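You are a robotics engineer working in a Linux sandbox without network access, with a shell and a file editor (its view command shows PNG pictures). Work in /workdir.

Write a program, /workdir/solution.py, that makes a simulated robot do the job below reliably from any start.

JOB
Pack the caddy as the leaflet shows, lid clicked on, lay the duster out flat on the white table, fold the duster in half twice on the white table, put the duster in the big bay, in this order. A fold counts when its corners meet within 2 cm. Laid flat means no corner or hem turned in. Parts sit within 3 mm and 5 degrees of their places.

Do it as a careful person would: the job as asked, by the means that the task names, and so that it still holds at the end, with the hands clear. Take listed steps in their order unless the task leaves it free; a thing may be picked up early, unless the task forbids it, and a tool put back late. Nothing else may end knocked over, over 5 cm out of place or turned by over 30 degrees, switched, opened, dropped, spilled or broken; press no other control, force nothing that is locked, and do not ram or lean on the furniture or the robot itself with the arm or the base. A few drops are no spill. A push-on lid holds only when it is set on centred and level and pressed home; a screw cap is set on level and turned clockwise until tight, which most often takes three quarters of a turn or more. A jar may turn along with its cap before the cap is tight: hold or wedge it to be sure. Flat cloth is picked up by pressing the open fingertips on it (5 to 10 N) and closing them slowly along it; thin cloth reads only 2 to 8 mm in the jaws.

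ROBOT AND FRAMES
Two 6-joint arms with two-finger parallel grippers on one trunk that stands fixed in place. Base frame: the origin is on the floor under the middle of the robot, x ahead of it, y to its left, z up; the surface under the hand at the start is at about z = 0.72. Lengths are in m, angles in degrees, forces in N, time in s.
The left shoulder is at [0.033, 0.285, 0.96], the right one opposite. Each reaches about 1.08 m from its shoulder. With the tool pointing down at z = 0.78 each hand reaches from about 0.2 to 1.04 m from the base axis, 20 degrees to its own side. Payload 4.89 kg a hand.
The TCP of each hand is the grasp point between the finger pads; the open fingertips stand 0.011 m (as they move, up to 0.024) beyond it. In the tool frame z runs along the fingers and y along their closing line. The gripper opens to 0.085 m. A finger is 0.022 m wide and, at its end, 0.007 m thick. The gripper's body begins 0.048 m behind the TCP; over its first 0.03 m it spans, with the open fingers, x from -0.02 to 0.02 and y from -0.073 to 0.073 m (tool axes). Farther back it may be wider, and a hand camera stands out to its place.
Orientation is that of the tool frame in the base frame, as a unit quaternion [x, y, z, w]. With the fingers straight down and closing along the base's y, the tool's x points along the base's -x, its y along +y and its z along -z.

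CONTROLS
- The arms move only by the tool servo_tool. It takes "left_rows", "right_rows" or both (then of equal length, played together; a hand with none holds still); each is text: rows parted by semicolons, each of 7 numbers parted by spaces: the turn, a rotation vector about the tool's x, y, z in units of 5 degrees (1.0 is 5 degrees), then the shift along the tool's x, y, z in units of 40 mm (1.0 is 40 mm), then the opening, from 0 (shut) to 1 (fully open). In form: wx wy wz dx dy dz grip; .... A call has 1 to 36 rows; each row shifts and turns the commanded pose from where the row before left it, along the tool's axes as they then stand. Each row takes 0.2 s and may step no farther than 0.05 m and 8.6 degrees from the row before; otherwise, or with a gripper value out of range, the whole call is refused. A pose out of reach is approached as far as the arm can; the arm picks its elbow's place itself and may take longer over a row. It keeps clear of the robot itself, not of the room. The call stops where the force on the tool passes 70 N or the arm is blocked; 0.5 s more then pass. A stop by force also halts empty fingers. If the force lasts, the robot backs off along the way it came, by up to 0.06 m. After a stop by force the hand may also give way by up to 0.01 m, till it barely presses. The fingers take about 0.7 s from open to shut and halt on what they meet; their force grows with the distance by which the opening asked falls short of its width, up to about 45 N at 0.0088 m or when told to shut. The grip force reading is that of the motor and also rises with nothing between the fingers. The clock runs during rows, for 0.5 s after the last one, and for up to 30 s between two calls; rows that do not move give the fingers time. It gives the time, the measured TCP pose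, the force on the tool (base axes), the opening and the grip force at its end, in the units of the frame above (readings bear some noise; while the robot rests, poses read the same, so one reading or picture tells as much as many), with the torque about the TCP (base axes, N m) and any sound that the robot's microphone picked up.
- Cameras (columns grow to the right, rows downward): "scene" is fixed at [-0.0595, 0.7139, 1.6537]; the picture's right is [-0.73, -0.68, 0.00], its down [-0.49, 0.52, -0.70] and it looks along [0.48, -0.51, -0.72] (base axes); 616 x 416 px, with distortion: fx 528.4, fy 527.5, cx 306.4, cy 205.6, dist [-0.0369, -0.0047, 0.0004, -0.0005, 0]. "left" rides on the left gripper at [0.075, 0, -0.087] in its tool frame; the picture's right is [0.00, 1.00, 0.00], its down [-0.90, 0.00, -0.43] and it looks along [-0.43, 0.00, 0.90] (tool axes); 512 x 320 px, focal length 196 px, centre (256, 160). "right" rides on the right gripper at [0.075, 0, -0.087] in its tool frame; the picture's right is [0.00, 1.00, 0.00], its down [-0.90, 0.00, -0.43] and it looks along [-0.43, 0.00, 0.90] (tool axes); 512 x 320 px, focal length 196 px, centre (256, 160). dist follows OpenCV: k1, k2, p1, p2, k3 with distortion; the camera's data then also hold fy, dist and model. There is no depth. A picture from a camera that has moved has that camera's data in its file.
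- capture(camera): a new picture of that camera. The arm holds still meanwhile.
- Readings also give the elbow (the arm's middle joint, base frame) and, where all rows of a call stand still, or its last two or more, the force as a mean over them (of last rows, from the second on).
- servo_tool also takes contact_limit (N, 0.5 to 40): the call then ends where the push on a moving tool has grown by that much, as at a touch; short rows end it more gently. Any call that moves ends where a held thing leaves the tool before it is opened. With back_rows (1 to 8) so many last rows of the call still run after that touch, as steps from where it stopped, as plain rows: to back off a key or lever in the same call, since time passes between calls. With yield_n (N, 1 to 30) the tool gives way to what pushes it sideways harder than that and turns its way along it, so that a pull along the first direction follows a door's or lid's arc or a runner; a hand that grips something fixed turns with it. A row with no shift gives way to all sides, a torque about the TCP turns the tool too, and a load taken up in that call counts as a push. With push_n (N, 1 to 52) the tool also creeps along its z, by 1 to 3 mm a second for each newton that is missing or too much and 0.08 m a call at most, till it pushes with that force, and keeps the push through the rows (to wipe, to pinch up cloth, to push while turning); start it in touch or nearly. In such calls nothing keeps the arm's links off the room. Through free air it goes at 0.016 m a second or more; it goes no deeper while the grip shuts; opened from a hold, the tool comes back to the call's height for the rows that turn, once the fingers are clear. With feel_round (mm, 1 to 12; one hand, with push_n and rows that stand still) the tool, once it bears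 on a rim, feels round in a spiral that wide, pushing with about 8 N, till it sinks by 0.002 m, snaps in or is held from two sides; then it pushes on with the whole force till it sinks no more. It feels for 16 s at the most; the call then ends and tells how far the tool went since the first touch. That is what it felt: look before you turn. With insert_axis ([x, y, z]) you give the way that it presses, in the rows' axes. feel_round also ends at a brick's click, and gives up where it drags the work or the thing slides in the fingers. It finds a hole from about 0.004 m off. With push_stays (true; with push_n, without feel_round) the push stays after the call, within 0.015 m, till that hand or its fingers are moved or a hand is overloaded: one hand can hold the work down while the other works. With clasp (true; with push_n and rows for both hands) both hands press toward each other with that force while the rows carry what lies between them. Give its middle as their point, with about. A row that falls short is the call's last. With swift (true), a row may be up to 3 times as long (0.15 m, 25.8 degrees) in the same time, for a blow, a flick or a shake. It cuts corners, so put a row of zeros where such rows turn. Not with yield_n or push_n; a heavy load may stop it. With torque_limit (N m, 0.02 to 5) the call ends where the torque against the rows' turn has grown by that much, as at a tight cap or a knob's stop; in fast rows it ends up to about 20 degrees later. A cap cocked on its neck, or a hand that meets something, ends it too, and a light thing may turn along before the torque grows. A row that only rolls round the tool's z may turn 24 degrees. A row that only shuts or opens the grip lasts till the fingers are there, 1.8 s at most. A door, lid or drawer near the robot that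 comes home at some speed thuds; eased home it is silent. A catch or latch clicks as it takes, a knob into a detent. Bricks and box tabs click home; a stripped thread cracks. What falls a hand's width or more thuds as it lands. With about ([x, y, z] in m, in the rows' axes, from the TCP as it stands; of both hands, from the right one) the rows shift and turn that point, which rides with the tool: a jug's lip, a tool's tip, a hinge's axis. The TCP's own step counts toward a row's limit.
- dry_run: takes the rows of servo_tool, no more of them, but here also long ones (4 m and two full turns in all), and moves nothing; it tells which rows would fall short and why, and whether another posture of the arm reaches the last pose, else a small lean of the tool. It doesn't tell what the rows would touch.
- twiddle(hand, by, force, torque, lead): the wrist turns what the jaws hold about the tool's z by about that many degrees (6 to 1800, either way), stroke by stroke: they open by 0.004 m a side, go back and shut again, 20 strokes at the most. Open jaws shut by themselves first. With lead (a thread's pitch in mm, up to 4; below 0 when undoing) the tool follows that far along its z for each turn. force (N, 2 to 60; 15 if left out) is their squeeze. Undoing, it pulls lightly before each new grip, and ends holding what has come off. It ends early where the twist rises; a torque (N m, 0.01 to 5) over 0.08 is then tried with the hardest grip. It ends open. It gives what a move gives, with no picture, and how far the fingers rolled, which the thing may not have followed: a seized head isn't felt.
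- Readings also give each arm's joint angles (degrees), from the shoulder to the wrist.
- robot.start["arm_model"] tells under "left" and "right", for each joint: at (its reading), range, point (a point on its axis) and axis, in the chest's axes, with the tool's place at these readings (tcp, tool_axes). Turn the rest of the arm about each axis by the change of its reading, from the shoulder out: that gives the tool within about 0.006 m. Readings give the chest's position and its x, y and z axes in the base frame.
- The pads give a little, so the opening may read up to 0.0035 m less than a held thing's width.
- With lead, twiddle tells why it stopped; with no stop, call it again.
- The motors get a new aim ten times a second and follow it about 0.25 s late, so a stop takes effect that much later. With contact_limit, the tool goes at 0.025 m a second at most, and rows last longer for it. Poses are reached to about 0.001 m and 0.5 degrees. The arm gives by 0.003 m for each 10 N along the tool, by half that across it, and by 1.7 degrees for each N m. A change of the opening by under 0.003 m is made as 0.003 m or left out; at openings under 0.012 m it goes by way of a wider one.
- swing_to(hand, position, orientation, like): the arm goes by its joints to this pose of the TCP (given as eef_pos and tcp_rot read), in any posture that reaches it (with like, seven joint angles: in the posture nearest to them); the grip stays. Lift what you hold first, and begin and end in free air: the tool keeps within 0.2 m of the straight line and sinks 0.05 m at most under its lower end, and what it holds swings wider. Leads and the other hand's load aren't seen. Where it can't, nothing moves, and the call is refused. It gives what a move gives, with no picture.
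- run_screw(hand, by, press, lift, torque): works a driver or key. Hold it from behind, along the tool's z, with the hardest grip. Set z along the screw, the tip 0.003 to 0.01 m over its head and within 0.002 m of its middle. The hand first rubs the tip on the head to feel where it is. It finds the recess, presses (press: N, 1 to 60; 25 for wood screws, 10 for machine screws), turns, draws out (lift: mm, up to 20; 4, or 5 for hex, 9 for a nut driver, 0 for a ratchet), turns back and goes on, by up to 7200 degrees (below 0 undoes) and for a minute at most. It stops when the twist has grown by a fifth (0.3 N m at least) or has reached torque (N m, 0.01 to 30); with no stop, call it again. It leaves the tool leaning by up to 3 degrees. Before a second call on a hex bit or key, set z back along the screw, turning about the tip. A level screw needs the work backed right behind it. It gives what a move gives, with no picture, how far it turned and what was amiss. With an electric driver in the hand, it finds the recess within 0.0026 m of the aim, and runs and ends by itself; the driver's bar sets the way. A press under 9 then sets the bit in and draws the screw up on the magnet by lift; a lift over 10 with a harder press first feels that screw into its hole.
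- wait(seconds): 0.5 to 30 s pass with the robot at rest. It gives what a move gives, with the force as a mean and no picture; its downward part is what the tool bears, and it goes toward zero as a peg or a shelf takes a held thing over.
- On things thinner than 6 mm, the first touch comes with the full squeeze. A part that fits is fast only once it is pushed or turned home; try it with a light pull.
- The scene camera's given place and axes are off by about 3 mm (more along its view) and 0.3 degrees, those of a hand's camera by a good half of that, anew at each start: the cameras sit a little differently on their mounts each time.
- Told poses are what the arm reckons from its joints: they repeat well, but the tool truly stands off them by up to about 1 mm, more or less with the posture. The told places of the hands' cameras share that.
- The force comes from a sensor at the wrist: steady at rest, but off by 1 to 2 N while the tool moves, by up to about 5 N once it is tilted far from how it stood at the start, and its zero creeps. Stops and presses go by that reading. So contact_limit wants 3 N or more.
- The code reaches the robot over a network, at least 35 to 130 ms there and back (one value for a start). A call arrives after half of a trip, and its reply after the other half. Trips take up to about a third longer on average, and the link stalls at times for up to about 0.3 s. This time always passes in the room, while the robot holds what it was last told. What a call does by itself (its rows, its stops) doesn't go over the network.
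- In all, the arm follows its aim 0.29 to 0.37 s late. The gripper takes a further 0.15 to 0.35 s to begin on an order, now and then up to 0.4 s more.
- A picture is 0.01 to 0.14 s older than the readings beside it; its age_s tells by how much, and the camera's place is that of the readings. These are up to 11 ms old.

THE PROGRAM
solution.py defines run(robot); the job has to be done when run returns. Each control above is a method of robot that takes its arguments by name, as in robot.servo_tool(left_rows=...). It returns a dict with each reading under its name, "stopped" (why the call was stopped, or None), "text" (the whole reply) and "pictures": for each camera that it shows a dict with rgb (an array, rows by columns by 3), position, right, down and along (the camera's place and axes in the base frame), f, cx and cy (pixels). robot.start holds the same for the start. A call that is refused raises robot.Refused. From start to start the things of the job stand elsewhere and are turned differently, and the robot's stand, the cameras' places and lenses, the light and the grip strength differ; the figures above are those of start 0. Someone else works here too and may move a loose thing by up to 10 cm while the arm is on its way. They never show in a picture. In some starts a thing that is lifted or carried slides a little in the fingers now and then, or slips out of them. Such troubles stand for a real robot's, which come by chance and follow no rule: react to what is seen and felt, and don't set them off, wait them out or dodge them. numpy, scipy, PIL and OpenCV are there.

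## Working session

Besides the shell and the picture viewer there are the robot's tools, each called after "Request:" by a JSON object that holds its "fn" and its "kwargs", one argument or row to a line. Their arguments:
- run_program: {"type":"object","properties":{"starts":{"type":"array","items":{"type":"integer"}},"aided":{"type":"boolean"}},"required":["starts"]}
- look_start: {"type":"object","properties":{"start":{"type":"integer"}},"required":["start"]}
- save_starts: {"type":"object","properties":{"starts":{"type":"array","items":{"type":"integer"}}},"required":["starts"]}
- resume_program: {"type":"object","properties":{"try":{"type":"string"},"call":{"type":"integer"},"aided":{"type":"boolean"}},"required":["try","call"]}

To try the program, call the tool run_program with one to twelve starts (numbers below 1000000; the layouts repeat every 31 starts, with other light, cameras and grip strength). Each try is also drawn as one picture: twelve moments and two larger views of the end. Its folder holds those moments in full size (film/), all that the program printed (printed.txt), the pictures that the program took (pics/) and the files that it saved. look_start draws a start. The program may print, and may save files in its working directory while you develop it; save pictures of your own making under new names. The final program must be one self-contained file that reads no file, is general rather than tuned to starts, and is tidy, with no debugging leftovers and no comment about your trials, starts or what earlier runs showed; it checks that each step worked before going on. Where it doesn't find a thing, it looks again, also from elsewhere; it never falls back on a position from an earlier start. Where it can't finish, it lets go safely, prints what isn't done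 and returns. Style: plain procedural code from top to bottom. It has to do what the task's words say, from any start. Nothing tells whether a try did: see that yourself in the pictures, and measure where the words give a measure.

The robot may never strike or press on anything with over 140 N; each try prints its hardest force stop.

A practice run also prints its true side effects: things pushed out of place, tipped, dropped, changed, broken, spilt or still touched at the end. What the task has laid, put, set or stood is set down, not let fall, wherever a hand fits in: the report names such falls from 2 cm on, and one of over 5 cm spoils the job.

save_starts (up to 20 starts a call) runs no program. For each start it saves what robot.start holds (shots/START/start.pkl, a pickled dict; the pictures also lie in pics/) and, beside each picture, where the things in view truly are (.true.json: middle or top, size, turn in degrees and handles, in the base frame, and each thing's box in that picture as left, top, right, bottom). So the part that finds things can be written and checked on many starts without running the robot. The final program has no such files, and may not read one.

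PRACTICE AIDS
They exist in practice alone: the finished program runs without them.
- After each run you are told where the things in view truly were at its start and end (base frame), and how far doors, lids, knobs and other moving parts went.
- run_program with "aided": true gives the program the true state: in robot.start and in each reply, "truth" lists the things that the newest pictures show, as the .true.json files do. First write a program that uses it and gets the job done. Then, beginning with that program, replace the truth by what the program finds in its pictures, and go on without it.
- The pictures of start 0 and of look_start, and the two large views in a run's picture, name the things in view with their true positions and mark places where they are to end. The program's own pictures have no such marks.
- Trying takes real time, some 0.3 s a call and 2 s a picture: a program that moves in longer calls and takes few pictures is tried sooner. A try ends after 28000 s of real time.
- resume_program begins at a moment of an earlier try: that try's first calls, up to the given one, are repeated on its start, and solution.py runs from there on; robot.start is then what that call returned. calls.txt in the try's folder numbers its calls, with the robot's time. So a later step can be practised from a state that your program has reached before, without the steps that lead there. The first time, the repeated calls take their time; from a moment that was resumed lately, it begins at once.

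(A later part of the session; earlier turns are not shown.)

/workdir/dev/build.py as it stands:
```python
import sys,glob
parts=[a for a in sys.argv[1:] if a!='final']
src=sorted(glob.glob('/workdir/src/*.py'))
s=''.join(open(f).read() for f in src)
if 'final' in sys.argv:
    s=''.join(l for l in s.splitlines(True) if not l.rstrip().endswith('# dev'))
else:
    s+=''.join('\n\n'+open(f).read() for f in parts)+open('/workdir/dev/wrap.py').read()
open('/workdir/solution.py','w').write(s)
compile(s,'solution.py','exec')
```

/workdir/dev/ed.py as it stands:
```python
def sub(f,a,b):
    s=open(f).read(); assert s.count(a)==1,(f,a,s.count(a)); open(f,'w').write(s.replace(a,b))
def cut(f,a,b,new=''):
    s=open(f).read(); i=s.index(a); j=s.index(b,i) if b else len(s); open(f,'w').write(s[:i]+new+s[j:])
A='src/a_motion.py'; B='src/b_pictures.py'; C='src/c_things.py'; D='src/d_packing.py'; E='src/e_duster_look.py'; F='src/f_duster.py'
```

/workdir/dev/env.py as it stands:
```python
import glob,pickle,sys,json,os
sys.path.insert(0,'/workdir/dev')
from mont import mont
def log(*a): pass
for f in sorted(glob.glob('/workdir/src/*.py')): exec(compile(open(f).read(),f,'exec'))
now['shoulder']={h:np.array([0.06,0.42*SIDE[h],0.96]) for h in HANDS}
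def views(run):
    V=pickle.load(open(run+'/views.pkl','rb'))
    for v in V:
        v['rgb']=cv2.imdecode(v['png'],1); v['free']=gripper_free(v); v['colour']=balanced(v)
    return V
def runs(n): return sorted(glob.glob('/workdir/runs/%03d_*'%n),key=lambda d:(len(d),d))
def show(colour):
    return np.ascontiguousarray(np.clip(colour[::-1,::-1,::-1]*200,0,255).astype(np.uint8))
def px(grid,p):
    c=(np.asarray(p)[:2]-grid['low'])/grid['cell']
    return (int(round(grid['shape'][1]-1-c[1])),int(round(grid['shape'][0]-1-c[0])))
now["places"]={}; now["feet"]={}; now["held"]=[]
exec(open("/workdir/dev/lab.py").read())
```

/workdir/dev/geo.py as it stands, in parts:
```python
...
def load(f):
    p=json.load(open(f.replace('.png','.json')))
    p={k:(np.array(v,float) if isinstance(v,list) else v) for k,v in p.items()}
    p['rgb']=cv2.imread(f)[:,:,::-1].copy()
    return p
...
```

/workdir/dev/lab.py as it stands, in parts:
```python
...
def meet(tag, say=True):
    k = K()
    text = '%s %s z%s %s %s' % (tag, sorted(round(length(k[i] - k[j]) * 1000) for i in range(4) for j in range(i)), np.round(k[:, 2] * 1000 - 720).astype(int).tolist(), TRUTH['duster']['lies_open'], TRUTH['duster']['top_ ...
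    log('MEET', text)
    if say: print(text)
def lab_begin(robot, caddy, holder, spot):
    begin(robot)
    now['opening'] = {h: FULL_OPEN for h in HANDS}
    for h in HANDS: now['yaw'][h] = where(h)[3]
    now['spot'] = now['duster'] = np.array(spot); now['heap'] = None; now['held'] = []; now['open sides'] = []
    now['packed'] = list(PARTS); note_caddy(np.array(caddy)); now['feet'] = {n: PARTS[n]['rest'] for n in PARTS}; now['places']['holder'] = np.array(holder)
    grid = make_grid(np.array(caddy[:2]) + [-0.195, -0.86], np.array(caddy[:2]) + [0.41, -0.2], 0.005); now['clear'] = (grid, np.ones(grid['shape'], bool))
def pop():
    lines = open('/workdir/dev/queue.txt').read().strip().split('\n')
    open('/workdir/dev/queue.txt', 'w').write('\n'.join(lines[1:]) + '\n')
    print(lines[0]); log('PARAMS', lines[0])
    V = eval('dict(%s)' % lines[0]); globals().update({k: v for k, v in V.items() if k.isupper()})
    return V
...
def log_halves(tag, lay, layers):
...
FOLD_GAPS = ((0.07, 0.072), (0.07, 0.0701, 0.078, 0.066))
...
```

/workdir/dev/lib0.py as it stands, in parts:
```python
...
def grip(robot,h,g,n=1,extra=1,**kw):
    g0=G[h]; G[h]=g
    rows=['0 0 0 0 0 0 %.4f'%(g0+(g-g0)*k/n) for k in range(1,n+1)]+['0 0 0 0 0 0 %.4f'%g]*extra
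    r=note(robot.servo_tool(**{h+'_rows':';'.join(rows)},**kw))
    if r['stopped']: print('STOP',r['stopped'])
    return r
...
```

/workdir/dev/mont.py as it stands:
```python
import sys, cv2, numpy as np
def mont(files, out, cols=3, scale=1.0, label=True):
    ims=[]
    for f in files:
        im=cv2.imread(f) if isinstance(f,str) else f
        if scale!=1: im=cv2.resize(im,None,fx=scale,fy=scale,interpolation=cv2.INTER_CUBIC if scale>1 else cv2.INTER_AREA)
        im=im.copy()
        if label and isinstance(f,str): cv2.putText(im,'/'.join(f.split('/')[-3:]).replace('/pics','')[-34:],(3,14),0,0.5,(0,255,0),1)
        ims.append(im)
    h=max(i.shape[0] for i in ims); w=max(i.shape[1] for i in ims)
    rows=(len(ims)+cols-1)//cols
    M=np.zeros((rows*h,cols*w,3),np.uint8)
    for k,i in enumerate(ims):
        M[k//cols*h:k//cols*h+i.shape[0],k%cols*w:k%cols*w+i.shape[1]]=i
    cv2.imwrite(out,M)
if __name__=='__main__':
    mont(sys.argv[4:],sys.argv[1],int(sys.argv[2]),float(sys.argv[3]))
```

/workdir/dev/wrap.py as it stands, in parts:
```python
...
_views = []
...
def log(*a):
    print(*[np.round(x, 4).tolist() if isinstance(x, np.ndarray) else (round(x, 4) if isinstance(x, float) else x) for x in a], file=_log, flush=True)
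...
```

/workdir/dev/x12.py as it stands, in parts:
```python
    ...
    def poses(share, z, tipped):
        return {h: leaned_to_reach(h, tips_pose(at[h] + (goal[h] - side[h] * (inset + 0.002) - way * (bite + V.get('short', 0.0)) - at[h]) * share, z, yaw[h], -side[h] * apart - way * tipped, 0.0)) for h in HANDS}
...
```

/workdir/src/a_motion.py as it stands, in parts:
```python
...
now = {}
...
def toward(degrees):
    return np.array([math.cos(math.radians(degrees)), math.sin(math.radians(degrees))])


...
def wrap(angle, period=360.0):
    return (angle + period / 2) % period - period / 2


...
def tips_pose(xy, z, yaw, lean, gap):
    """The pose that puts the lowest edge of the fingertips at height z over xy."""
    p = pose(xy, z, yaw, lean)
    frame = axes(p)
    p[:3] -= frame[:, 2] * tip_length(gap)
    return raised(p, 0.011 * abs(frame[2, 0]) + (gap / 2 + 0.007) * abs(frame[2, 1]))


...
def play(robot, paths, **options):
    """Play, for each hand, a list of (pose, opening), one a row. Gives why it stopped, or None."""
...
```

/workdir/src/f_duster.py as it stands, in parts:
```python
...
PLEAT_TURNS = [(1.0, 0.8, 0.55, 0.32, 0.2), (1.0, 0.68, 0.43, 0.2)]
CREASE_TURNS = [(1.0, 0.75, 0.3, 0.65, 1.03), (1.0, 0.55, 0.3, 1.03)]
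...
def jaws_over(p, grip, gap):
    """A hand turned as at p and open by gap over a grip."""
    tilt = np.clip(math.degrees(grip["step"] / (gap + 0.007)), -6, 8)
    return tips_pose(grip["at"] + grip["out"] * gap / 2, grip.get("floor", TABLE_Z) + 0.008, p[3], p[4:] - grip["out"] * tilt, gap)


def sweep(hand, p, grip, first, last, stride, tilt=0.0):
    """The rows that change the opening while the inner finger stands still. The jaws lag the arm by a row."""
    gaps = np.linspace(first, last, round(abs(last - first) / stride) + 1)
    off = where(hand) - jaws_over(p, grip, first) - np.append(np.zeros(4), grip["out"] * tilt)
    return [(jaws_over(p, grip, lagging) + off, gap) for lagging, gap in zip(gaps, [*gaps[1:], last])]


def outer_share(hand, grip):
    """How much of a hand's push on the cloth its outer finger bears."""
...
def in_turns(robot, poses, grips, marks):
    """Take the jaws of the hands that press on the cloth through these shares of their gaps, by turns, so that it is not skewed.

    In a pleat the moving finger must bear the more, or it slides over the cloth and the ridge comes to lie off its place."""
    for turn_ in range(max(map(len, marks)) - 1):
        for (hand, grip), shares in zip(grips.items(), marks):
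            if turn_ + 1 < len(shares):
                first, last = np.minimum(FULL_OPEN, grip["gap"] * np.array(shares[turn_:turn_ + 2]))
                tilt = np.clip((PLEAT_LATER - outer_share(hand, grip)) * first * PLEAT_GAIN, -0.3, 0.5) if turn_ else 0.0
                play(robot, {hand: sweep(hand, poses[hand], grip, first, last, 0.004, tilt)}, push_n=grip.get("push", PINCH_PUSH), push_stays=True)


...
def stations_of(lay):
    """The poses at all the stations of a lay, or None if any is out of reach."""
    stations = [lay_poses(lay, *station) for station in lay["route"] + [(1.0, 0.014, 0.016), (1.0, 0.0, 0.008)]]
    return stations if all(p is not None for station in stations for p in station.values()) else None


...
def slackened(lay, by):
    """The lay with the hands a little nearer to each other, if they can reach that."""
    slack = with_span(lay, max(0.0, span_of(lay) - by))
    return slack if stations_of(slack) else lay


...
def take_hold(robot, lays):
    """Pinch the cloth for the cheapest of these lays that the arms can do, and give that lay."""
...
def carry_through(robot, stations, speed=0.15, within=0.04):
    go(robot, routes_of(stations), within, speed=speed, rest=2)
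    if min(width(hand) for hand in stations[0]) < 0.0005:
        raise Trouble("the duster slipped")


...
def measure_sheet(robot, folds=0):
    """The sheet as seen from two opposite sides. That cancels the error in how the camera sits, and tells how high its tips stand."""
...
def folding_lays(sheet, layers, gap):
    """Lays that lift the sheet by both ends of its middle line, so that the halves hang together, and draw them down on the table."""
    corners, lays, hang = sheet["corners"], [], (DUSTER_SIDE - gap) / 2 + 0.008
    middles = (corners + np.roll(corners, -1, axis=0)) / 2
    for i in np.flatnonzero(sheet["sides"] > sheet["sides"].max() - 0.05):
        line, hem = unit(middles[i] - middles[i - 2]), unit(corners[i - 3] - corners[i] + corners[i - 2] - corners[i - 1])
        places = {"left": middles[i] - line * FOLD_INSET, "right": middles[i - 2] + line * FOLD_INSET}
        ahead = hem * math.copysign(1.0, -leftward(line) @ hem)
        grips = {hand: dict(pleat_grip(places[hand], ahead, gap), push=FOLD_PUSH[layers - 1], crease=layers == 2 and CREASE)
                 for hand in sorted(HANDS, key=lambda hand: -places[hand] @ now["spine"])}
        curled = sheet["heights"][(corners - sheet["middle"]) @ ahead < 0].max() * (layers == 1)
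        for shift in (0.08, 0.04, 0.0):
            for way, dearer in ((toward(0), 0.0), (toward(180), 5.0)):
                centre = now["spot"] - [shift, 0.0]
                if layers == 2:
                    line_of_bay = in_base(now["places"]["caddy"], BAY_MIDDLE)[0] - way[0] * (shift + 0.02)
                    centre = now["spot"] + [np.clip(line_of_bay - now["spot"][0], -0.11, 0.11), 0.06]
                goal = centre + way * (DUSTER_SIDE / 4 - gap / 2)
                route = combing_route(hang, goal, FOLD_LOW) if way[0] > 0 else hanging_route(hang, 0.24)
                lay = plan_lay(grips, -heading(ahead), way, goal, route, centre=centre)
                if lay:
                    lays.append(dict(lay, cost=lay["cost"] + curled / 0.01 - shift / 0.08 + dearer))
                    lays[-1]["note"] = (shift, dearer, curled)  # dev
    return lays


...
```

View /workdir/view/a.png

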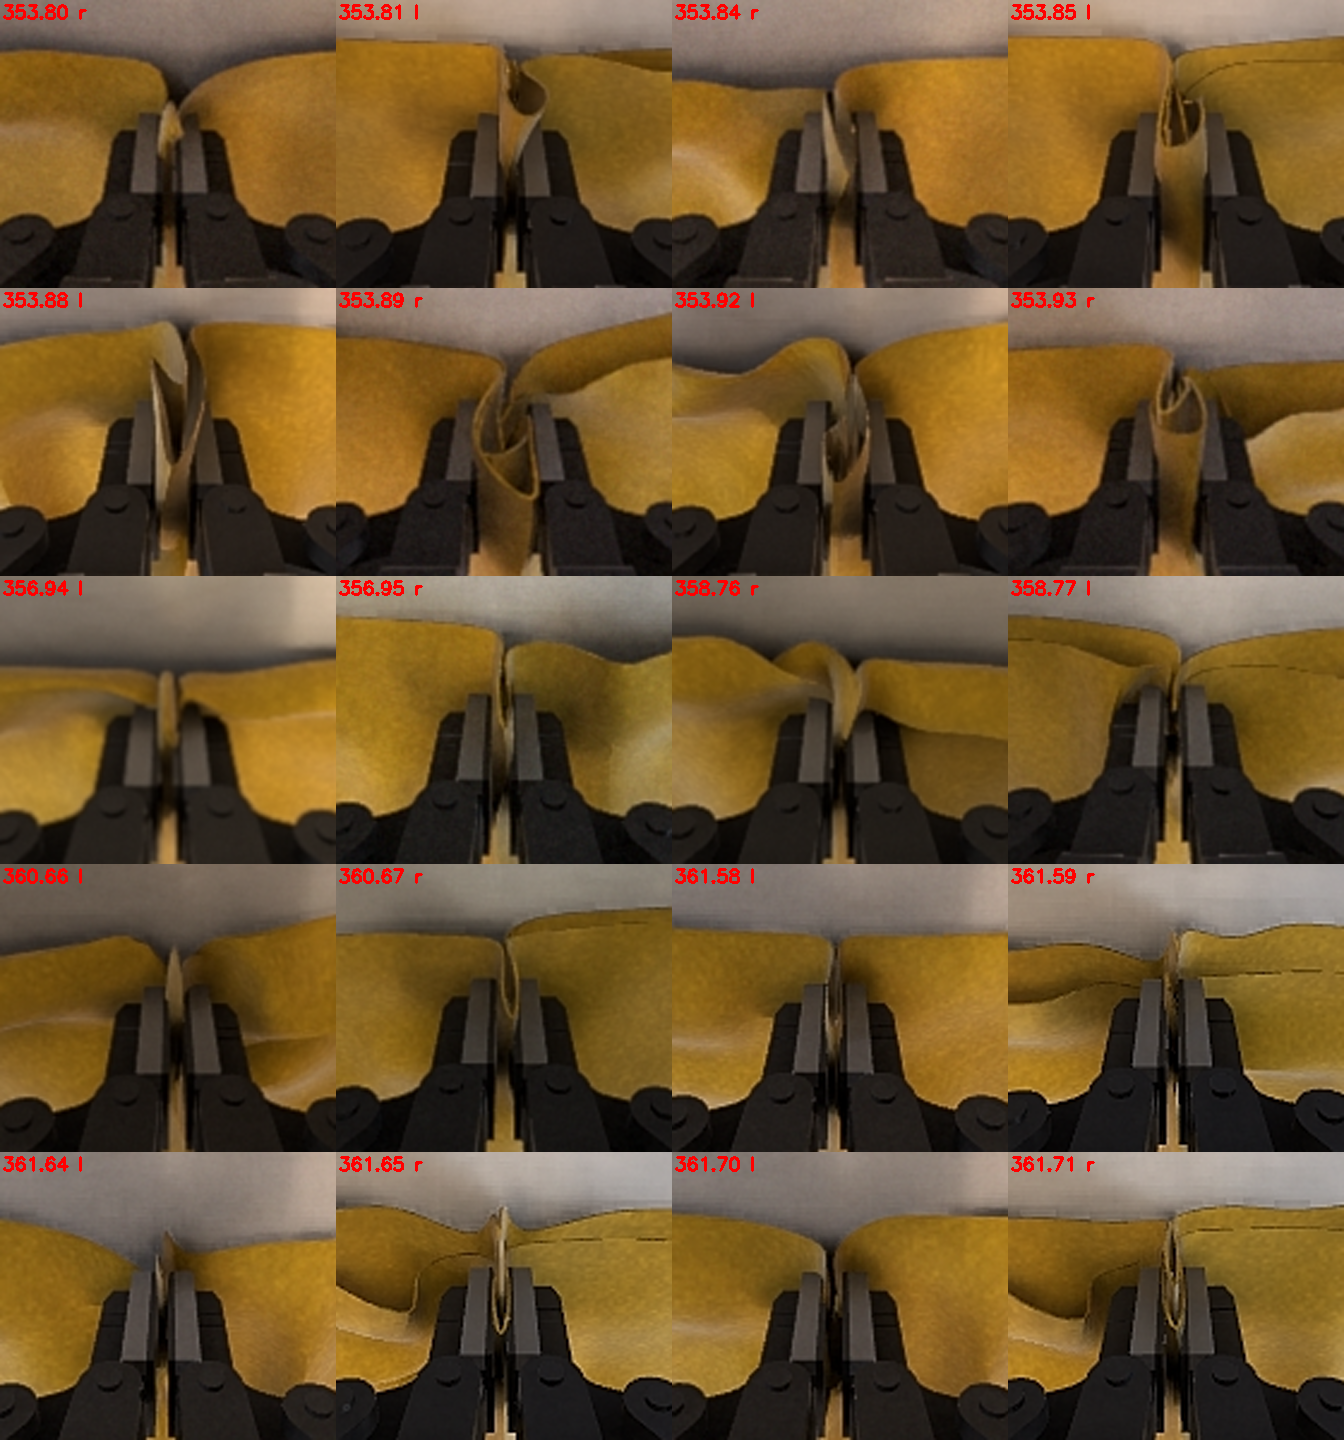

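```bash
cd /workdir; for s in 319 312 320; do grep -E "^SPOT" runs/057_start$s/log.txt; grep -B8 "^MEET fold1" runs/057_start$s/log.txt | grep -E "^#" | cut -c1-150 | tail -5; python3 - $s <<'E'
import pickle,sys
V=pickle.load(open('/workdir/runs/057_start%s/views.pkl'%sys.argv[1],'rb')); T=V[-1]['truth']
print({k:(T[k].get('middle') or T[k].get('top') or T[k].get('centre'),T[k].get('turn')) for k in ('polishing caddy','brush holder','white table') if k in T}, list(T['polishing caddy']))
E
done; ls dev; cat dev/x14.py | head -30
```

```text
SPOT -0.0063 [0.6947, -0.1555] [0.0277, -0.1455] (84, 88)
#143 capture 35 right tip_over<fold_in_half [[0.521, -0.322, 0.721], [0.522, 0.011, 0.722], [0.521, 0.012, 0.721], [0.523, -0.326, 0.721]] 0.53 0.728
#144 274.9 overhead<look_at_duster   L19[0.4532 0.4505 1.0835|-0.2 -0.3 0.2] F[-0.1, 0.0, -1.0] w0.0851 R19[0.6166 -0.0908 1.1333|-90.2 -0.1 -6.9] F[0
#145 capture 36 right overhead<look_at_duster<measure_sheet [[0.521, -0.322, 0.721], [0.522, 0.011, 0.722], [0.521, 0.012, 0.721], [0.523, -0.326, 0.7
#146 281.3 overhead<look_at_duster   L27[0.4519 0.4503 1.0817|-0.2 -0.3 0.2] F[-0.2, 0.7, -0.9] w0.0851 R27[0.6003 -0.2207 1.1332|90.0 -0.2 6.7] F[0.5
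#147 capture 37 right overhead<look_at_duster<measure_sheet [[0.521, -0.322, 0.721], [0.522, 0.011, 0.722], [0.521, 0.012, 0.721], [0.523, -0.326, 0.7
{'polishing caddy': ([0.558, 0.26, 0.734], None), 'brush holder': ([0.7, 0.102, 0.73], None), 'white table': ([0.667, -0.01, 0.72], None)} ['name', 'centre', 'size', 'yaw', 'tilt', 'foot_top_z']
SPOT -0.0072 [0.5738, -0.2279] [-0.0932, -0.2179] (84, 88)
#122 capture 30 right tip_over<fold_in_half [[0.409, -0.4, 0.721], [0.401, -0.393, 0.723], [0.401, -0.057, 0.722], [0.403, -0.065, 0.721]] 0.51 0.738
#123 227.5 overhead<look_at_duster   L19[0.4482 0.4503 1.0799|0.2 0.0 0.0] F[0.0, -0.6, -0.3] w0.0850 R19[0.4949 -0.1629 1.1331|-90.2 -0.0 -7.1] F[-0.
#124 capture 31 right overhead<look_at_duster<measure_sheet [[0.409, -0.4, 0.721], [0.401, -0.393, 0.723], [0.401, -0.057, 0.722], [0.403, -0.065, 0.7
#125 233.8 overhead<look_at_duster   L27[0.4505 0.4503 1.0800|0.2 0.0 0.0] F[0.1, 0.0, -0.3] w0.0850 R27[0.4875 -0.2924 1.1326|90.1 0.1 7.1] F[0.0, 0.
#126 capture 32 right overhead<look_at_duster<measure_sheet [[0.409, -0.4, 0.721], [0.401, -0.393, 0.723], [0.401, -0.057, 0.722], [0.403, -0.065, 0.7
{'polishing caddy': ([0.558, 0.26, 0.734], None), 'brush holder': ([0.669, 0.117, 0.73], None), 'white table': ([0.667, -0.01, 0.72], None)} ['name', 'centre', 'size', 'yaw', 'tilt', 'foot_top_z']
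SPOT -0.0108 [0.5662, -0.2273] [-0.1008, -0.2173] (84, 88)
#222 capture 51 right tip_over<fold_in_half [[0.399, -0.06, 0.723], [0.398, -0.069, 0.721], [0.409, -0.4, 0.721], [0.403, -0.396, 0.722]] 0.5 0.741
#223 426.3 overhead<look_at_duster   L29[0.4506 0.4499 1.0809|-0.1 0.0 0.0] F[-0.1, -0.9, -0.4] w0.0853 R29[0.4877 -0.1614 1.1323|-90.2 -0.2 -7.0] F[1
#224 capture 52 right overhead<look_at_duster<measure_sheet [[0.399, -0.06, 0.723], [0.398, -0.069, 0.721], [0.409, -0.4, 0.721], [0.403, -0.396, 0.72
#225 432.6 overhead<look_at_duster   L27[0.4506 0.4497 1.0809|-0.1 0.0 0.0] F[-0.3, -0.6, 0.0] w0.0853 R27[0.4811 -0.2924 1.1328|89.8 0.2 7.0] F[0.0, 
#226 capture 53 right overhead<look_at_duster<measure_sheet [[0.399, -0.06, 0.723], [0.398, -0.069, 0.721], [0.409, -0.4, 0.721], [0.403, -0.396, 0.72
{'polishing caddy': ([0.558, 0.26, 0.734], None), 'brush holder': ([0.719, 0.09, 0.73], None), 'white table': ([0.667, -0.01, 0.72], None)} ['name', 'centre', 'size', 'yaw', 'tilt', 'foot_top_z']
be.py
build.py
ch.py
chain.py
e.py
ed.py
env.py
f_047.py
f_049.py
f_053.py
f_056.py
f_057.py
f_old.py
fb
fe.py
fk
fl
geo.py
h1.py
heaps.py
lab.py
lay.py
lib0.py
lk
mont.py
old_f.txt
pk.py
plough.py
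pt.py
queue.txt
sm
t.py
tab.py
tips.py
tl
v2.py
vb.py
vc.py
vf.py
vl.py
vo.py
vp.py
vq.py
vr.py
vs.py
vs2.py
vt.py
vz.py
wrap.py
x1.py
x10.py
x11.py
x12.py
x13.py
x14.py
x15.py
x16.py
x2.py
x3.py
x4.py
x5.py
x6.py
x7.py
x8.py
x9.py
def run(robot):
    V = pop()
    lab_begin(robot, [0.41, 0.209, 0.0], [0.522, 0.043, 0.0], [0.43, -0.15])
    sheet = fit_sheet(look_at_duster(robot, 90.0))
    now['open sides'] = [toward(45), toward(135)]
    put_in_bay(robot, sheet); meet('bay')
```

```bash
cd /workdir; python3 - <<'E'
import sys; sys.path.insert(0,'dev')
from ed import *
sub(F,'''    return tips_pose(grip["at"] + grip["out"] * gap / 2, grip''','''    middle = grip["at"] + grip["out"] * (gap + grip.get("both", 0.0) * (grip["gap"] - gap)) / 2
    return tips_pose(middle, grip''')
sub(F,'''    for turn_ in range(max(map(len, marks)) - 1):
''','''    if TOGETHER and len(grips) == 2:
        for first, last in zip(marks[0], marks[0][1:]):
            play(robot, {hand: sweep(hand, poses[hand], grip, first * grip["gap"], last * grip["gap"], STRIDE) for hand, grip in grips.items()})
            log("SHARES", [round(outer_share(hand, grip), 2) for hand, grip in grips.items()])  # dev
        return
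    for turn_ in range(max(map(len, marks)) - 1):
''')
sub(F,'''places = {"left": middles[i] - line * FOLD_INSET, "right": middles[i - 2] + line * FOLD_INSET}''','''insets = [OPEN_INSET if side * line @ now["spine"] < 0 and layers == 2 else FOLD_INSET for side in (1, -1)]
        places = {"left": middles[i] - line * insets[0] + hem * OFFSET, "right": middles[i - 2] + line * insets[1] + hem * OFFSET}''')
sub(F,'''crease=layers == 2 and CREASE)''','''crease=layers == 2 and CREASE, both=BOTH)''')
E
cat >> dev/lab.py <<'E'
TOGETHER = False; STRIDE = 0.004; BOTH = 0.0; OPEN_INSET = 0.022; OFFSET = 0.0
E
cat > dev/x20.py <<'E'
def run(robot):
    global FOLD_GAPS, FOLD_PUSH, CREASE, PLEAT_TURNS, CREASE_TURNS
    CREASE = False
    V = pop()
    lab_begin(robot, [0.558, 0.26, 0.0], [0.7, 0.102, 0.0], [0.575, -0.1555]); now['edge'] = 0.357; now['spine'] = toward(0); now['say'] = True
    now['duster'] = np.array([0.6, -0.155])
    f = '/workdir/dev/sheet319.pkl'
    if not os.path.exists(f): pickle.dump(measure_sheet(robot, 1), open(f, 'wb'))
    sheet = pickle.load(open(f, 'rb'))
    FOLD_PUSH = (12, V.get('push', 12)); last = V.get('lift', 0.012) / V['gap']
    if TOGETHER: PLEAT_TURNS = [(1.0, last)] * 2; CREASE_TURNS = [(1.0, 0.3, 1.0)] * 2
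    else: PLEAT_TURNS = [(1.0, 0.8, 0.55, 0.32, last), (1.0, 0.68, 0.43, last)]
    lay = take_hold(robot, folding_lays(sheet, 2, V['gap']))
    log_halves("pinch", lay, 2)
    lay = slackened(lay, 0.002)
    carry_through(robot, stations_of(lay)[:4])
    carry_through(robot, stations_of(lay)[4:], 0.1, 0.008)
    log_halves("land", lay, 2); meet('land')
E
python3 dev/build.py dev/lab.py dev/x20.py
cat > dev/queue.txt <<'E'
gap=0.049
gap=0.049, TOGETHER=1
gap=0.049, TOGETHER=1, BOTH=1.0, PLEAT_SHARE=0.5
gap=0.07, TOGETHER=1
E
```

```text
(no output)
```

Request:
{"fn": "resume_program", "kwargs": {
  "try": "057_start319",
  "call": 145,
  "aided": true
}}

```text
start 319: the program ran to its end; ended at 332 s after 28 calls; force stops 0; side effects: wk duster is still touched; picture: runs/059_start319/film.png
truly, at the start (base frame, m): little wax tin middle [0.486, 0.102, 0.736], turned -165.0 degrees; cork block middle [0.57, 0.108, 0.735], turned -82.0 degrees; dark filler stick middle [0.724, 0.11, 0.755], turned -72.0 degrees; wax brush middle [0.676, 0.094, 0.767], turned -72.0 degrees; red wax lid middle [0.455, -0.005, 0.725], turned 49.0 degrees; duster middle [0.515, -0.21, 0.745], its own corners [[0.58, -0.203, 0.721], [0.567, -0.315, 0.721], [0.559, -0.193, 0.783], [0.431, -0.117, 0.721]], 23% lying open; white table top [0.667, -0.01, 0.72], turned -90.0 degrees; big bay top [0.594, 0.26, 0.725], turned -90.0 degrees; caddy leaflet middle [0.873, 0.328, 0.853], turned -89.0 degrees; polishing caddy middle [0.558, 0.26, 0.734], turned -90.0 degrees; brush holder middle [0.7, 0.102, 0.73], turned -72.0 degrees
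truly, at the end (base frame, m): little wax tin middle [0.486, 0.102, 0.736], turned -165.0 degrees; cork block middle [0.57, 0.108, 0.735], turned -82.0 degrees; dark filler stick middle [0.724, 0.11, 0.755], turned -72.0 degrees; wax brush middle [0.676, 0.094, 0.767], turned -72.0 degrees; red wax lid middle [0.473, 0.002, 0.725], turned 71.0 degrees; duster middle [0.483, -0.104, 0.724], its own corners [[0.418, -0.188, 0.721], [0.407, -0.183, 0.723], [0.403, -0.183, 0.722], [0.402, -0.182, 0.721]], 24% lying open; white table top [0.667, -0.01, 0.72], turned -90.0 degrees; big bay top [0.594, 0.26, 0.725], turned -90.0 degrees; brush holder middle [0.7, 0.102, 0.73], turned -72.0 degrees; polishing caddy middle [0.558, 0.26, 0.734], turned -90.0 degrees
gap=0.049
   pinch (-148 -81 1) (-147 -80 2) (147 -84 1) (152 -82 1) [0.0036, 0.0028]
   land (-149 -87 2) (-145 -87 3) (-134 -92 1) (-150 -86 1) [0.0036, 0.0028]
land [2, 4, 5, 12, 16, 17] z[1, 3, 2, 1] 0.24 0.75
```

Request:
{"fn": "resume_program", "kwargs": {
  "try": "057_start319",
  "call": 145,
  "aided": true
}}

```text
start 319: the program ran to its end; ended at 275 s after 1 calls; force stops 0; side effects: none; picture: runs/060_start319/film.png
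truly, at the start (base frame, m): little wax tin middle [0.486, 0.102, 0.736], turned -165.0 degrees; cork block middle [0.57, 0.108, 0.735], turned -82.0 degrees; dark filler stick middle [0.724, 0.11, 0.755], turned -72.0 degrees; wax brush middle [0.676, 0.094, 0.767], turned -72.0 degrees; red wax lid middle [0.455, -0.005, 0.725], turned 49.0 degrees; duster middle [0.515, -0.21, 0.745], its own corners [[0.58, -0.203, 0.721], [0.567, -0.315, 0.721], [0.559, -0.193, 0.783], [0.431, -0.117, 0.721]], 23% lying open; white table top [0.667, -0.01, 0.72], turned -90.0 degrees; big bay top [0.594, 0.26, 0.725], turned -90.0 degrees; caddy leaflet middle [0.873, 0.328, 0.853], turned -89.0 degrees; polishing caddy middle [0.558, 0.26, 0.734], turned -90.0 degrees; brush holder middle [0.7, 0.102, 0.73], turned -72.0 degrees
truly, at the end (base frame, m): little wax tin middle [0.486, 0.102, 0.736], turned -165.0 degrees; cork block middle [0.57, 0.108, 0.735], turned -82.0 degrees; dark filler stick middle [0.724, 0.11, 0.755], turned -72.0 degrees; wax brush middle [0.676, 0.094, 0.767], turned -72.0 degrees; red wax lid middle [0.459, -0.004, 0.725], turned 54.0 degrees; duster middle [0.599, -0.155, 0.721], its own corners [[0.521, -0.322, 0.721], [0.522, 0.011, 0.722], [0.521, 0.012, 0.721], [0.523, -0.326, 0.721]], 53% lying open; white table top [0.667, -0.01, 0.72], turned -90.0 degrees; big bay top [0.594, 0.26, 0.725], turned -90.0 degrees; polishing caddy middle [0.558, 0.26, 0.734], turned -90.0 degrees
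gap=0.049, TOGETHER=1
IndexError: list index out of range
```

```bash
cd /workdir; d=$(ls -d runs/*start319 | tail -1); echo $d; grep -E "SHARE|in_turns|press_evenly|pinch" $d/log.txt | cut -c1-300 | tail -22
```

```text
runs/060_start319
```

```bash
cd /workdir; ls -l --time-style=full-iso runs/059_start319 runs/060_start319 | cut -c24-; tail -12 runs/060_start319/log.txt | cut -c1-200; ls -l --time-style=full-iso dev/sheet319.pkl dev/queue.txt
```

```text
t    3666 1970-01-01 00:00:00.000000000 +0000 calls.txt
t    4096 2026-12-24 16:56:39.929206110 +0000 film
t 1512046 1970-01-01 00:00:00.000000000 +0000 film.png
t    6707 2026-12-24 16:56:10.921207413 +0000 log.txt
t    4096 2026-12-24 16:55:12.909885880 +0000 pics
t     214 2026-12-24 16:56:10.921207413 +0000 printed.txt
t  114818 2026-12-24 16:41:49.480828045 +0000 solution.py
t 1309153 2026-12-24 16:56:10.926007330 +0000 views.pkl



t   3063 1970-01-01 00:00:00.000000000 +0000 calls.txt
t   4096 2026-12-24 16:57:24.137204125 +0000 film
t 888912 1970-01-01 00:00:00.000000000 +0000 film.png
t    493 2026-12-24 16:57:07.129204889 +0000 log.txt
t   4096 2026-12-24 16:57:05.127635268 +0000 pics
t     58 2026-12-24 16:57:07.129204889 +0000 printed.txt
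t 114818 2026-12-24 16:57:04.283067276 +0000 solution.py
t      5 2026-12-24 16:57:07.134517249 +0000 views.pkl
    _run(Logged(robot))
    ~~~~^^^^^^^^^^^^^^^
  File "solution.py", line 2136, in run
    lay = take_hold(robot, folding_lays(sheet, 2, V['gap']))
  File "solution.py", line 1633, in take_hold
    log_lay(lay)  # dev
    ~~~~~~~^^^^^
  File "solution.py", line 2155, in log_lay
    _views[-1]['lay'] = lay
    ~~~~~~^^^^
IndexError: list index out of range

-rw-r--r-- 1 agent agent    70 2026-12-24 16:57:06.192892013 +0000 dev/queue.txt
-rw-r--r-- 1 agent agent 16115 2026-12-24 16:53:07.993215628 +0000 dev/sheet319.pkl
```

```bash
cd /workdir; python3 - <<'E'
import sys; sys.path.insert(0,'dev')
from ed import *
sub('dev/wrap.py',"    _views[-1]['lay'] = lay\n","    if _views: _views[-1]['lay'] = lay\n")
sub('dev/x20.py','''    carry_through(robot, stations_of(lay)[:4])
    carry_through(robot, stations_of(lay)[4:], 0.1, 0.008)
    log_halves("land", lay, 2); meet('land')
''','''    S = stations_of(lay)
    carry_through(robot, S[:5], 0.2)
    log_halves("hang", lay, 2)
    if V.get('stop'): return
    carry_through(robot, S[5:-1], 0.1, 0.008)
    log_halves("land", lay, 2)
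    carry_through(robot, S[-1:], 0.1, 0.008)
    log_halves("land", lay, 2); meet('land')
''')
E
python3 dev/build.py dev/lab.py dev/x20.py
cat > dev/queue.txt <<'E'
gap=0.049, TOGETHER=1, FOLD_LOW=0.022
gap=0.049, TOGETHER=1, BOTH=1.0, PLEAT_SHARE=0.5
gap=0.07, TOGETHER=1
E
```

```text
(no output)
```

Request:
{"fn": "resume_program", "kwargs": {
  "try": "057_start319",
  "call": 145,
  "aided": true
}}

```text
start 319: the program ran to its end; ended at 312 s after 15 calls; force stops 0; side effects: wk duster is still touched; picture: runs/061_start319/film.png
truly, at the start (base frame, m): little wax tin middle [0.486, 0.102, 0.736], turned -165.0 degrees; cork block middle [0.57, 0.108, 0.735], turned -82.0 degrees; dark filler stick middle [0.724, 0.11, 0.755], turned -72.0 degrees; wax brush middle [0.676, 0.094, 0.767], turned -72.0 degrees; red wax lid middle [0.455, -0.005, 0.725], turned 49.0 degrees; duster middle [0.515, -0.21, 0.745], its own corners [[0.58, -0.203, 0.721], [0.567, -0.315, 0.721], [0.559, -0.193, 0.783], [0.431, -0.117, 0.721]], 23% lying open; white table top [0.667, -0.01, 0.72], turned -90.0 degrees; big bay top [0.594, 0.26, 0.725], turned -90.0 degrees; caddy leaflet middle [0.873, 0.328, 0.853], turned -89.0 degrees; polishing caddy middle [0.558, 0.26, 0.734], turned -90.0 degrees; brush holder middle [0.7, 0.102, 0.73], turned -72.0 degrees
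truly, at the end (base frame, m): little wax tin middle [0.486, 0.102, 0.736], turned -165.0 degrees; cork block middle [0.57, 0.108, 0.735], turned -82.0 degrees; dark filler stick middle [0.724, 0.11, 0.755], turned -72.0 degrees; wax brush middle [0.676, 0.094, 0.767], turned -72.0 degrees; red wax lid middle [0.499, 0.018, 0.725], turned 106.0 degrees; duster middle [0.46, -0.071, 0.727], its own corners [[0.411, -0.183, 0.725], [0.402, -0.173, 0.724], [0.358, -0.131, 0.737], [0.325, -0.007, 0.723]], 33% lying open; white table top [0.667, -0.01, 0.72], turned -90.0 degrees; big bay top [0.594, 0.26, 0.725], turned -90.0 degrees; brush holder middle [0.7, 0.102, 0.73], turned -72.0 degrees; polishing caddy middle [0.558, 0.26, 0.734], turned -90.0 degrees
gap=0.049, TOGETHER=1, FOLD_LOW=0.022
   pinch (-145 -74 1) (-144 -73 2) (148 -77 1) (161 -70 1) [0.002, 0.002]
   hang (-27 4 -192) (9 -73 -129) (12 -75 -130) (16 81 -202) [0.0017, 0.002]
   land (-192 -40 17) (-143 -81 2) (-133 -90 5) (-214 87 -26) [0.0017, 0.002]
   land (-193 -36 17) (-149 -78 4) (-140 -88 5) (-226 88 3) [0.002, 0.0025]
land [13, 62, 75, 129, 183, 196] z[5, 4, 17, 3] 0.33 0.748
```

```bash
cd /workdir; d=$(ls -d runs/*start319 | tail -1); echo $d; grep -E "SHARE|in_turns|press_evenly|pinch" $d/log.txt | cut -c1-300 | tail -12
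```

```text
runs/061_start319
#6 288.0 press_evenly<take_hold   R5[0.5388 -0.1557 0.7510|-0.1 11.1 0.2] F[0.5, -0.2, -0.2] w0.0493 T[0.05, 0.07, 0.03]
#7 290.8 press_evenly<take_hold {'push_n': 12, 'push_stays': True}  R6[0.5428 -0.1552 0.7439|0.3 10.9 0.6] F[-1.9, -0.3, 10.9] w0.0496 T[-0.04, 0.1, -0.01]
SHARE right 0.0496 0.0001 0.6438 [-2.4, -0.1, 11.1]
#8 293.9 in_turns<pinch<take_hold   L10[0.6620 -0.1377 0.7467|-179.7 -11.0 -0.6] F[-1.2, -3.1, 12.7] w0.0123 T[-0.23, -0.09, -0.03] R10[0.5424 -0.1372 0.7468|0.2 11.5 0.9] F[1.7, -2.1, 9.3] w0.0123 T[0.12, 0.0, 0.04]
SHARE left 0.0123 0.0001 1.2665 [-0.9, -2.9, 12.7]
SHARE right 0.0123 0.0001 -0.108 [1.2, -1.9, 9.5]
SHARES [np.float64(1.27), np.float64(-0.11)]
#9 295.4 pinch<take_hold   L2[0.6611 -0.1359 0.7470|-179.9 -11.3 0.6] F[0.1, -0.6, 2.1] w0.0115 T[-0.04, -0.06, -0.02] R2[0.5419 -0.1370 0.7496|0.3 10.7 0.4] F[-0.1, -0.3, -0.9] w0.0112 T[0.06, -0.02, 0.0]
#10 301.1 set_jaws<pinch<take_hold   L1[0.6610 -0.1357 0.7471|-179.9 -11.4 0.6] F[-0.5, 0.0, -0.8] w0.0020 T[0.02, -0.02, -0.03] R1[0.5418 -0.1369 0.7495|0.3 10.7 0.4] F[0.0, -0.3, -0.5] w0.0020 T[0.06, 0.0, 0.01]
#11 capture 0 left pinch<take_hold [[0.525, -0.284, 0.721], [0.528, 0.008, 0.722], [0.527, 0.009, 0.721], [0.532, -0.297, 0.721]] 0.45 0.739
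#12 capture 1 right pinch<take_hold [[0.525, -0.284, 0.721], [0.528, 0.008, 0.722], [0.527, 0.009, 0.721], [0.532, -0.297, 0.721]] 0.45 0.739
HALVES pinch (-145 -74 1) (-144 -73 2) (148 -77 1) (161 -70 1)
```

```bash
cd /workdir; sed -i 's/carry_through(robot, S\[:5\], 0.2)/carry_through(robot, S[:2 if V.get("stop") else 5], 0.2)/' dev/x20.py; python3 dev/build.py dev/lab.py dev/x20.py
cat > dev/queue.txt <<'E'
gap=0.049, TOGETHER=1, lift=0, push=22, stop=1
gap=0.058, TOGETHER=1, lift=0, stop=1
gap=0.049, TOGETHER=1, BOTH=1.0, PLEAT_SHARE=0.5, lift=0, stop=1
gap=0.049, TOGETHER=1, CREASE=1, lift=0, stop=1
E
```

```text
(no output)
```

Request:
{"fn": "resume_program", "kwargs": {
  "try": "057_start319",
  "call": 145,
  "aided": true
}}

```text
start 319: the program ran to its end; ended at 302 s after 14 calls; force stops 0; side effects: wk duster is still touched; picture: runs/062_start319/film.png
truly, at the start (base frame, m): little wax tin middle [0.486, 0.102, 0.736], turned -165.0 degrees; cork block middle [0.57, 0.108, 0.735], turned -82.0 degrees; dark filler stick middle [0.724, 0.11, 0.755], turned -72.0 degrees; wax brush middle [0.676, 0.094, 0.767], turned -72.0 degrees; red wax lid middle [0.455, -0.005, 0.725], turned 49.0 degrees; duster middle [0.515, -0.21, 0.745], its own corners [[0.58, -0.203, 0.721], [0.567, -0.315, 0.721], [0.559, -0.193, 0.783], [0.431, -0.117, 0.721]], 23% lying open; white table top [0.667, -0.01, 0.72], turned -90.0 degrees; big bay top [0.594, 0.26, 0.725], turned -90.0 degrees; caddy leaflet middle [0.873, 0.328, 0.853], turned -89.0 degrees; polishing caddy middle [0.558, 0.26, 0.734], turned -90.0 degrees; brush holder middle [0.7, 0.102, 0.73], turned -72.0 degrees
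truly, at the end (base frame, m): little wax tin middle [0.486, 0.102, 0.736], turned -165.0 degrees; cork block middle [0.57, 0.108, 0.735], turned -82.0 degrees; dark filler stick middle [0.724, 0.11, 0.755], turned -72.0 degrees; wax brush middle [0.676, 0.094, 0.767], turned -72.0 degrees; red wax lid middle [0.459, -0.004, 0.725], turned 54.0 degrees; duster middle [0.498, -0.118, 0.823], its own corners [[0.421, -0.171, 0.764], [0.419, -0.149, 0.757], [0.436, -0.16, 0.736], [0.441, -0.157, 0.737]], 8% lying open; white table top [0.667, -0.01, 0.72], turned -90.0 degrees; big bay top [0.594, 0.26, 0.725], turned -90.0 degrees; brush holder middle [0.7, 0.102, 0.73], turned -72.0 degrees; polishing caddy middle [0.558, 0.26, 0.734], turned -90.0 degrees
gap=0.049, TOGETHER=1, lift=0, push=22, stop=1
   pinch (-142 -81 1) (-141 -79 2) (134 -84 1) (143 -80 1) [0.0025, 0.0025]
   hang (2 -78 16) (-17 -88 37) (4 -98 44) (2 -72 17) [0.002, 0.0025]
```

Request:
{"fn": "resume_program", "kwargs": {
  "try": "057_start319",
  "call": 145,
  "aided": true
}}

```text
start 319: the program ran to its end; ended at 299 s after 13 calls; force stops 0; side effects: wk duster is still touched; picture: runs/063_start319/film.png
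truly, at the start (base frame, m): little wax tin middle [0.486, 0.102, 0.736], turned -165.0 degrees; cork block middle [0.57, 0.108, 0.735], turned -82.0 degrees; dark filler stick middle [0.724, 0.11, 0.755], turned -72.0 degrees; wax brush middle [0.676, 0.094, 0.767], turned -72.0 degrees; red wax lid middle [0.455, -0.005, 0.725], turned 49.0 degrees; duster middle [0.515, -0.21, 0.745], its own corners [[0.58, -0.203, 0.721], [0.567, -0.315, 0.721], [0.559, -0.193, 0.783], [0.431, -0.117, 0.721]], 23% lying open; white table top [0.667, -0.01, 0.72], turned -90.0 degrees; big bay top [0.594, 0.26, 0.725], turned -90.0 degrees; caddy leaflet middle [0.873, 0.328, 0.853], turned -89.0 degrees; polishing caddy middle [0.558, 0.26, 0.734], turned -90.0 degrees; brush holder middle [0.7, 0.102, 0.73], turned -72.0 degrees
truly, at the end (base frame, m): little wax tin middle [0.486, 0.102, 0.736], turned -165.0 degrees; cork block middle [0.57, 0.108, 0.735], turned -82.0 degrees; dark filler stick middle [0.724, 0.11, 0.755], turned -72.0 degrees; wax brush middle [0.676, 0.094, 0.767], turned -72.0 degrees; red wax lid middle [0.459, -0.004, 0.725], turned 54.0 degrees; duster middle [0.504, -0.112, 0.822], its own corners [[0.444, -0.164, 0.747], [0.452, -0.139, 0.743], [0.45, -0.143, 0.733], [0.435, -0.158, 0.735]], 7% lying open; white table top [0.667, -0.01, 0.72], turned -90.0 degrees; big bay top [0.594, 0.26, 0.725], turned -90.0 degrees; brush holder middle [0.7, 0.102, 0.73], turned -72.0 degrees; polishing caddy middle [0.558, 0.26, 0.734], turned -90.0 degrees
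gap=0.058, TOGETHER=1, lift=0, stop=1
   pinch (-152 -61 1) (-151 -58 2) (129 -91 1) (148 -82 1) [0.0059, 0.0036]
   hang (-3 -60 13) (-5 -57 23) (12 -76 27) (2 -81 15) [0.002, 0.0036]
```

Request:
{"fn": "resume_program", "kwargs": {
  "try": "057_start319",
  "call": 145,
  "aided": true
}}

```text
start 319: the program ran to its end; ended at 303 s after 16 calls; force stops 0; side effects: wk duster is still touched; picture: runs/064_start319/film.png
truly, at the start (base frame, m): little wax tin middle [0.486, 0.102, 0.736], turned -165.0 degrees; cork block middle [0.57, 0.108, 0.735], turned -82.0 degrees; dark filler stick middle [0.724, 0.11, 0.755], turned -72.0 degrees; wax brush middle [0.676, 0.094, 0.767], turned -72.0 degrees; red wax lid middle [0.455, -0.005, 0.725], turned 49.0 degrees; duster middle [0.515, -0.21, 0.745], its own corners [[0.58, -0.203, 0.721], [0.567, -0.315, 0.721], [0.559, -0.193, 0.783], [0.431, -0.117, 0.721]], 23% lying open; white table top [0.667, -0.01, 0.72], turned -90.0 degrees; big bay top [0.594, 0.26, 0.725], turned -90.0 degrees; caddy leaflet middle [0.873, 0.328, 0.853], turned -89.0 degrees; polishing caddy middle [0.558, 0.26, 0.734], turned -90.0 degrees; brush holder middle [0.7, 0.102, 0.73], turned -72.0 degrees
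truly, at the end (base frame, m): little wax tin middle [0.486, 0.102, 0.736], turned -165.0 degrees; cork block middle [0.57, 0.108, 0.735], turned -82.0 degrees; dark filler stick middle [0.724, 0.11, 0.755], turned -72.0 degrees; wax brush middle [0.676, 0.094, 0.767], turned -72.0 degrees; red wax lid middle [0.459, -0.004, 0.725], turned 54.0 degrees; duster middle [0.5, -0.12, 0.824], its own corners [[0.423, -0.166, 0.759], [0.432, -0.157, 0.752], [0.429, -0.166, 0.752], [0.453, -0.152, 0.725]], 9% lying open; white table top [0.667, -0.01, 0.72], turned -90.0 degrees; big bay top [0.594, 0.26, 0.725], turned -90.0 degrees; brush holder middle [0.7, 0.102, 0.73], turned -72.0 degrees; polishing caddy middle [0.558, 0.26, 0.734], turned -90.0 degrees
gap=0.049, TOGETHER=1, BOTH=1.0, PLEAT_SHARE=0.5, lift=0, stop=1
   pinch (-131 -88 1) (-131 -85 2) (128 -91 1) (146 -79 1) [0.002, 0.0025]
   hang (3 -89 32) (-3 -81 32) (1 -93 39) (4 -60 5) [0.002, 0.0025]
```

Request:
{"fn": "resume_program", "kwargs": {
  "try": "057_start319",
  "call": 145,
  "aided": true
}}

```text
start 319: the program ran to its end; ended at 309 s after 17 calls; force stops 0; side effects: wk duster is still touched; picture: runs/065_start319/film.png
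truly, at the start (base frame, m): little wax tin middle [0.486, 0.102, 0.736], turned -165.0 degrees; cork block middle [0.57, 0.108, 0.735], turned -82.0 degrees; dark filler stick middle [0.724, 0.11, 0.755], turned -72.0 degrees; wax brush middle [0.676, 0.094, 0.767], turned -72.0 degrees; red wax lid middle [0.455, -0.005, 0.725], turned 49.0 degrees; duster middle [0.515, -0.21, 0.745], its own corners [[0.58, -0.203, 0.721], [0.567, -0.315, 0.721], [0.559, -0.193, 0.783], [0.431, -0.117, 0.721]], 23% lying open; white table top [0.667, -0.01, 0.72], turned -90.0 degrees; big bay top [0.594, 0.26, 0.725], turned -90.0 degrees; caddy leaflet middle [0.873, 0.328, 0.853], turned -89.0 degrees; polishing caddy middle [0.558, 0.26, 0.734], turned -90.0 degrees; brush holder middle [0.7, 0.102, 0.73], turned -72.0 degrees
truly, at the end (base frame, m): little wax tin middle [0.486, 0.102, 0.736], turned -165.0 degrees; cork block middle [0.57, 0.108, 0.735], turned -82.0 degrees; dark filler stick middle [0.724, 0.11, 0.755], turned -72.0 degrees; wax brush middle [0.676, 0.094, 0.767], turned -72.0 degrees; red wax lid middle [0.459, -0.004, 0.725], turned 54.0 degrees; duster middle [0.508, -0.118, 0.821], its own corners [[0.412, -0.181, 0.794], [0.436, -0.152, 0.747], [0.484, -0.135, 0.721], [0.516, -0.167, 0.721]], 10% lying open; white table top [0.667, -0.01, 0.72], turned -90.0 degrees; big bay top [0.594, 0.26, 0.725], turned -90.0 degrees; brush holder middle [0.7, 0.102, 0.73], turned -72.0 degrees; polishing caddy middle [0.558, 0.26, 0.734], turned -90.0 degrees
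gap=0.049, TOGETHER=1, CREASE=1, lift=0, stop=1
   pinch (-148 -80 1) (-147 -79 2) (131 -93 1) (147 -84 1) [0.0028, 0.0025]
   hang (5 -25 1) (-5 -74 27) (8 -110 74) (49 -14 1) [0.0028, 0.0025]
```

```bash
cd /workdir/dev; cat > vx.py <<'E'
from env import *
ims=[]
for n in sys.argv[1:]:
  for d in runs(int(n)):
    for i,v in enumerate(views(d)):
        if v['who'][0]=='pinch':
            im=cv2.resize(np.ascontiguousarray(v['rgb'][130:250,186:326,::-1]),None,fx=2.4,fy=2.4,interpolation=cv2.INTER_CUBIC)
            cv2.putText(im,'%s %s'%(n,v['hand'][0]),(2,18),0,0.6,(0,0,255),2); ims.append(im)
mont(ims[:20],'/workdir/view/a.png',4,1.0)
E
python3 vx.py 59 61 62 63 64 65
```

```text
(no output)
```

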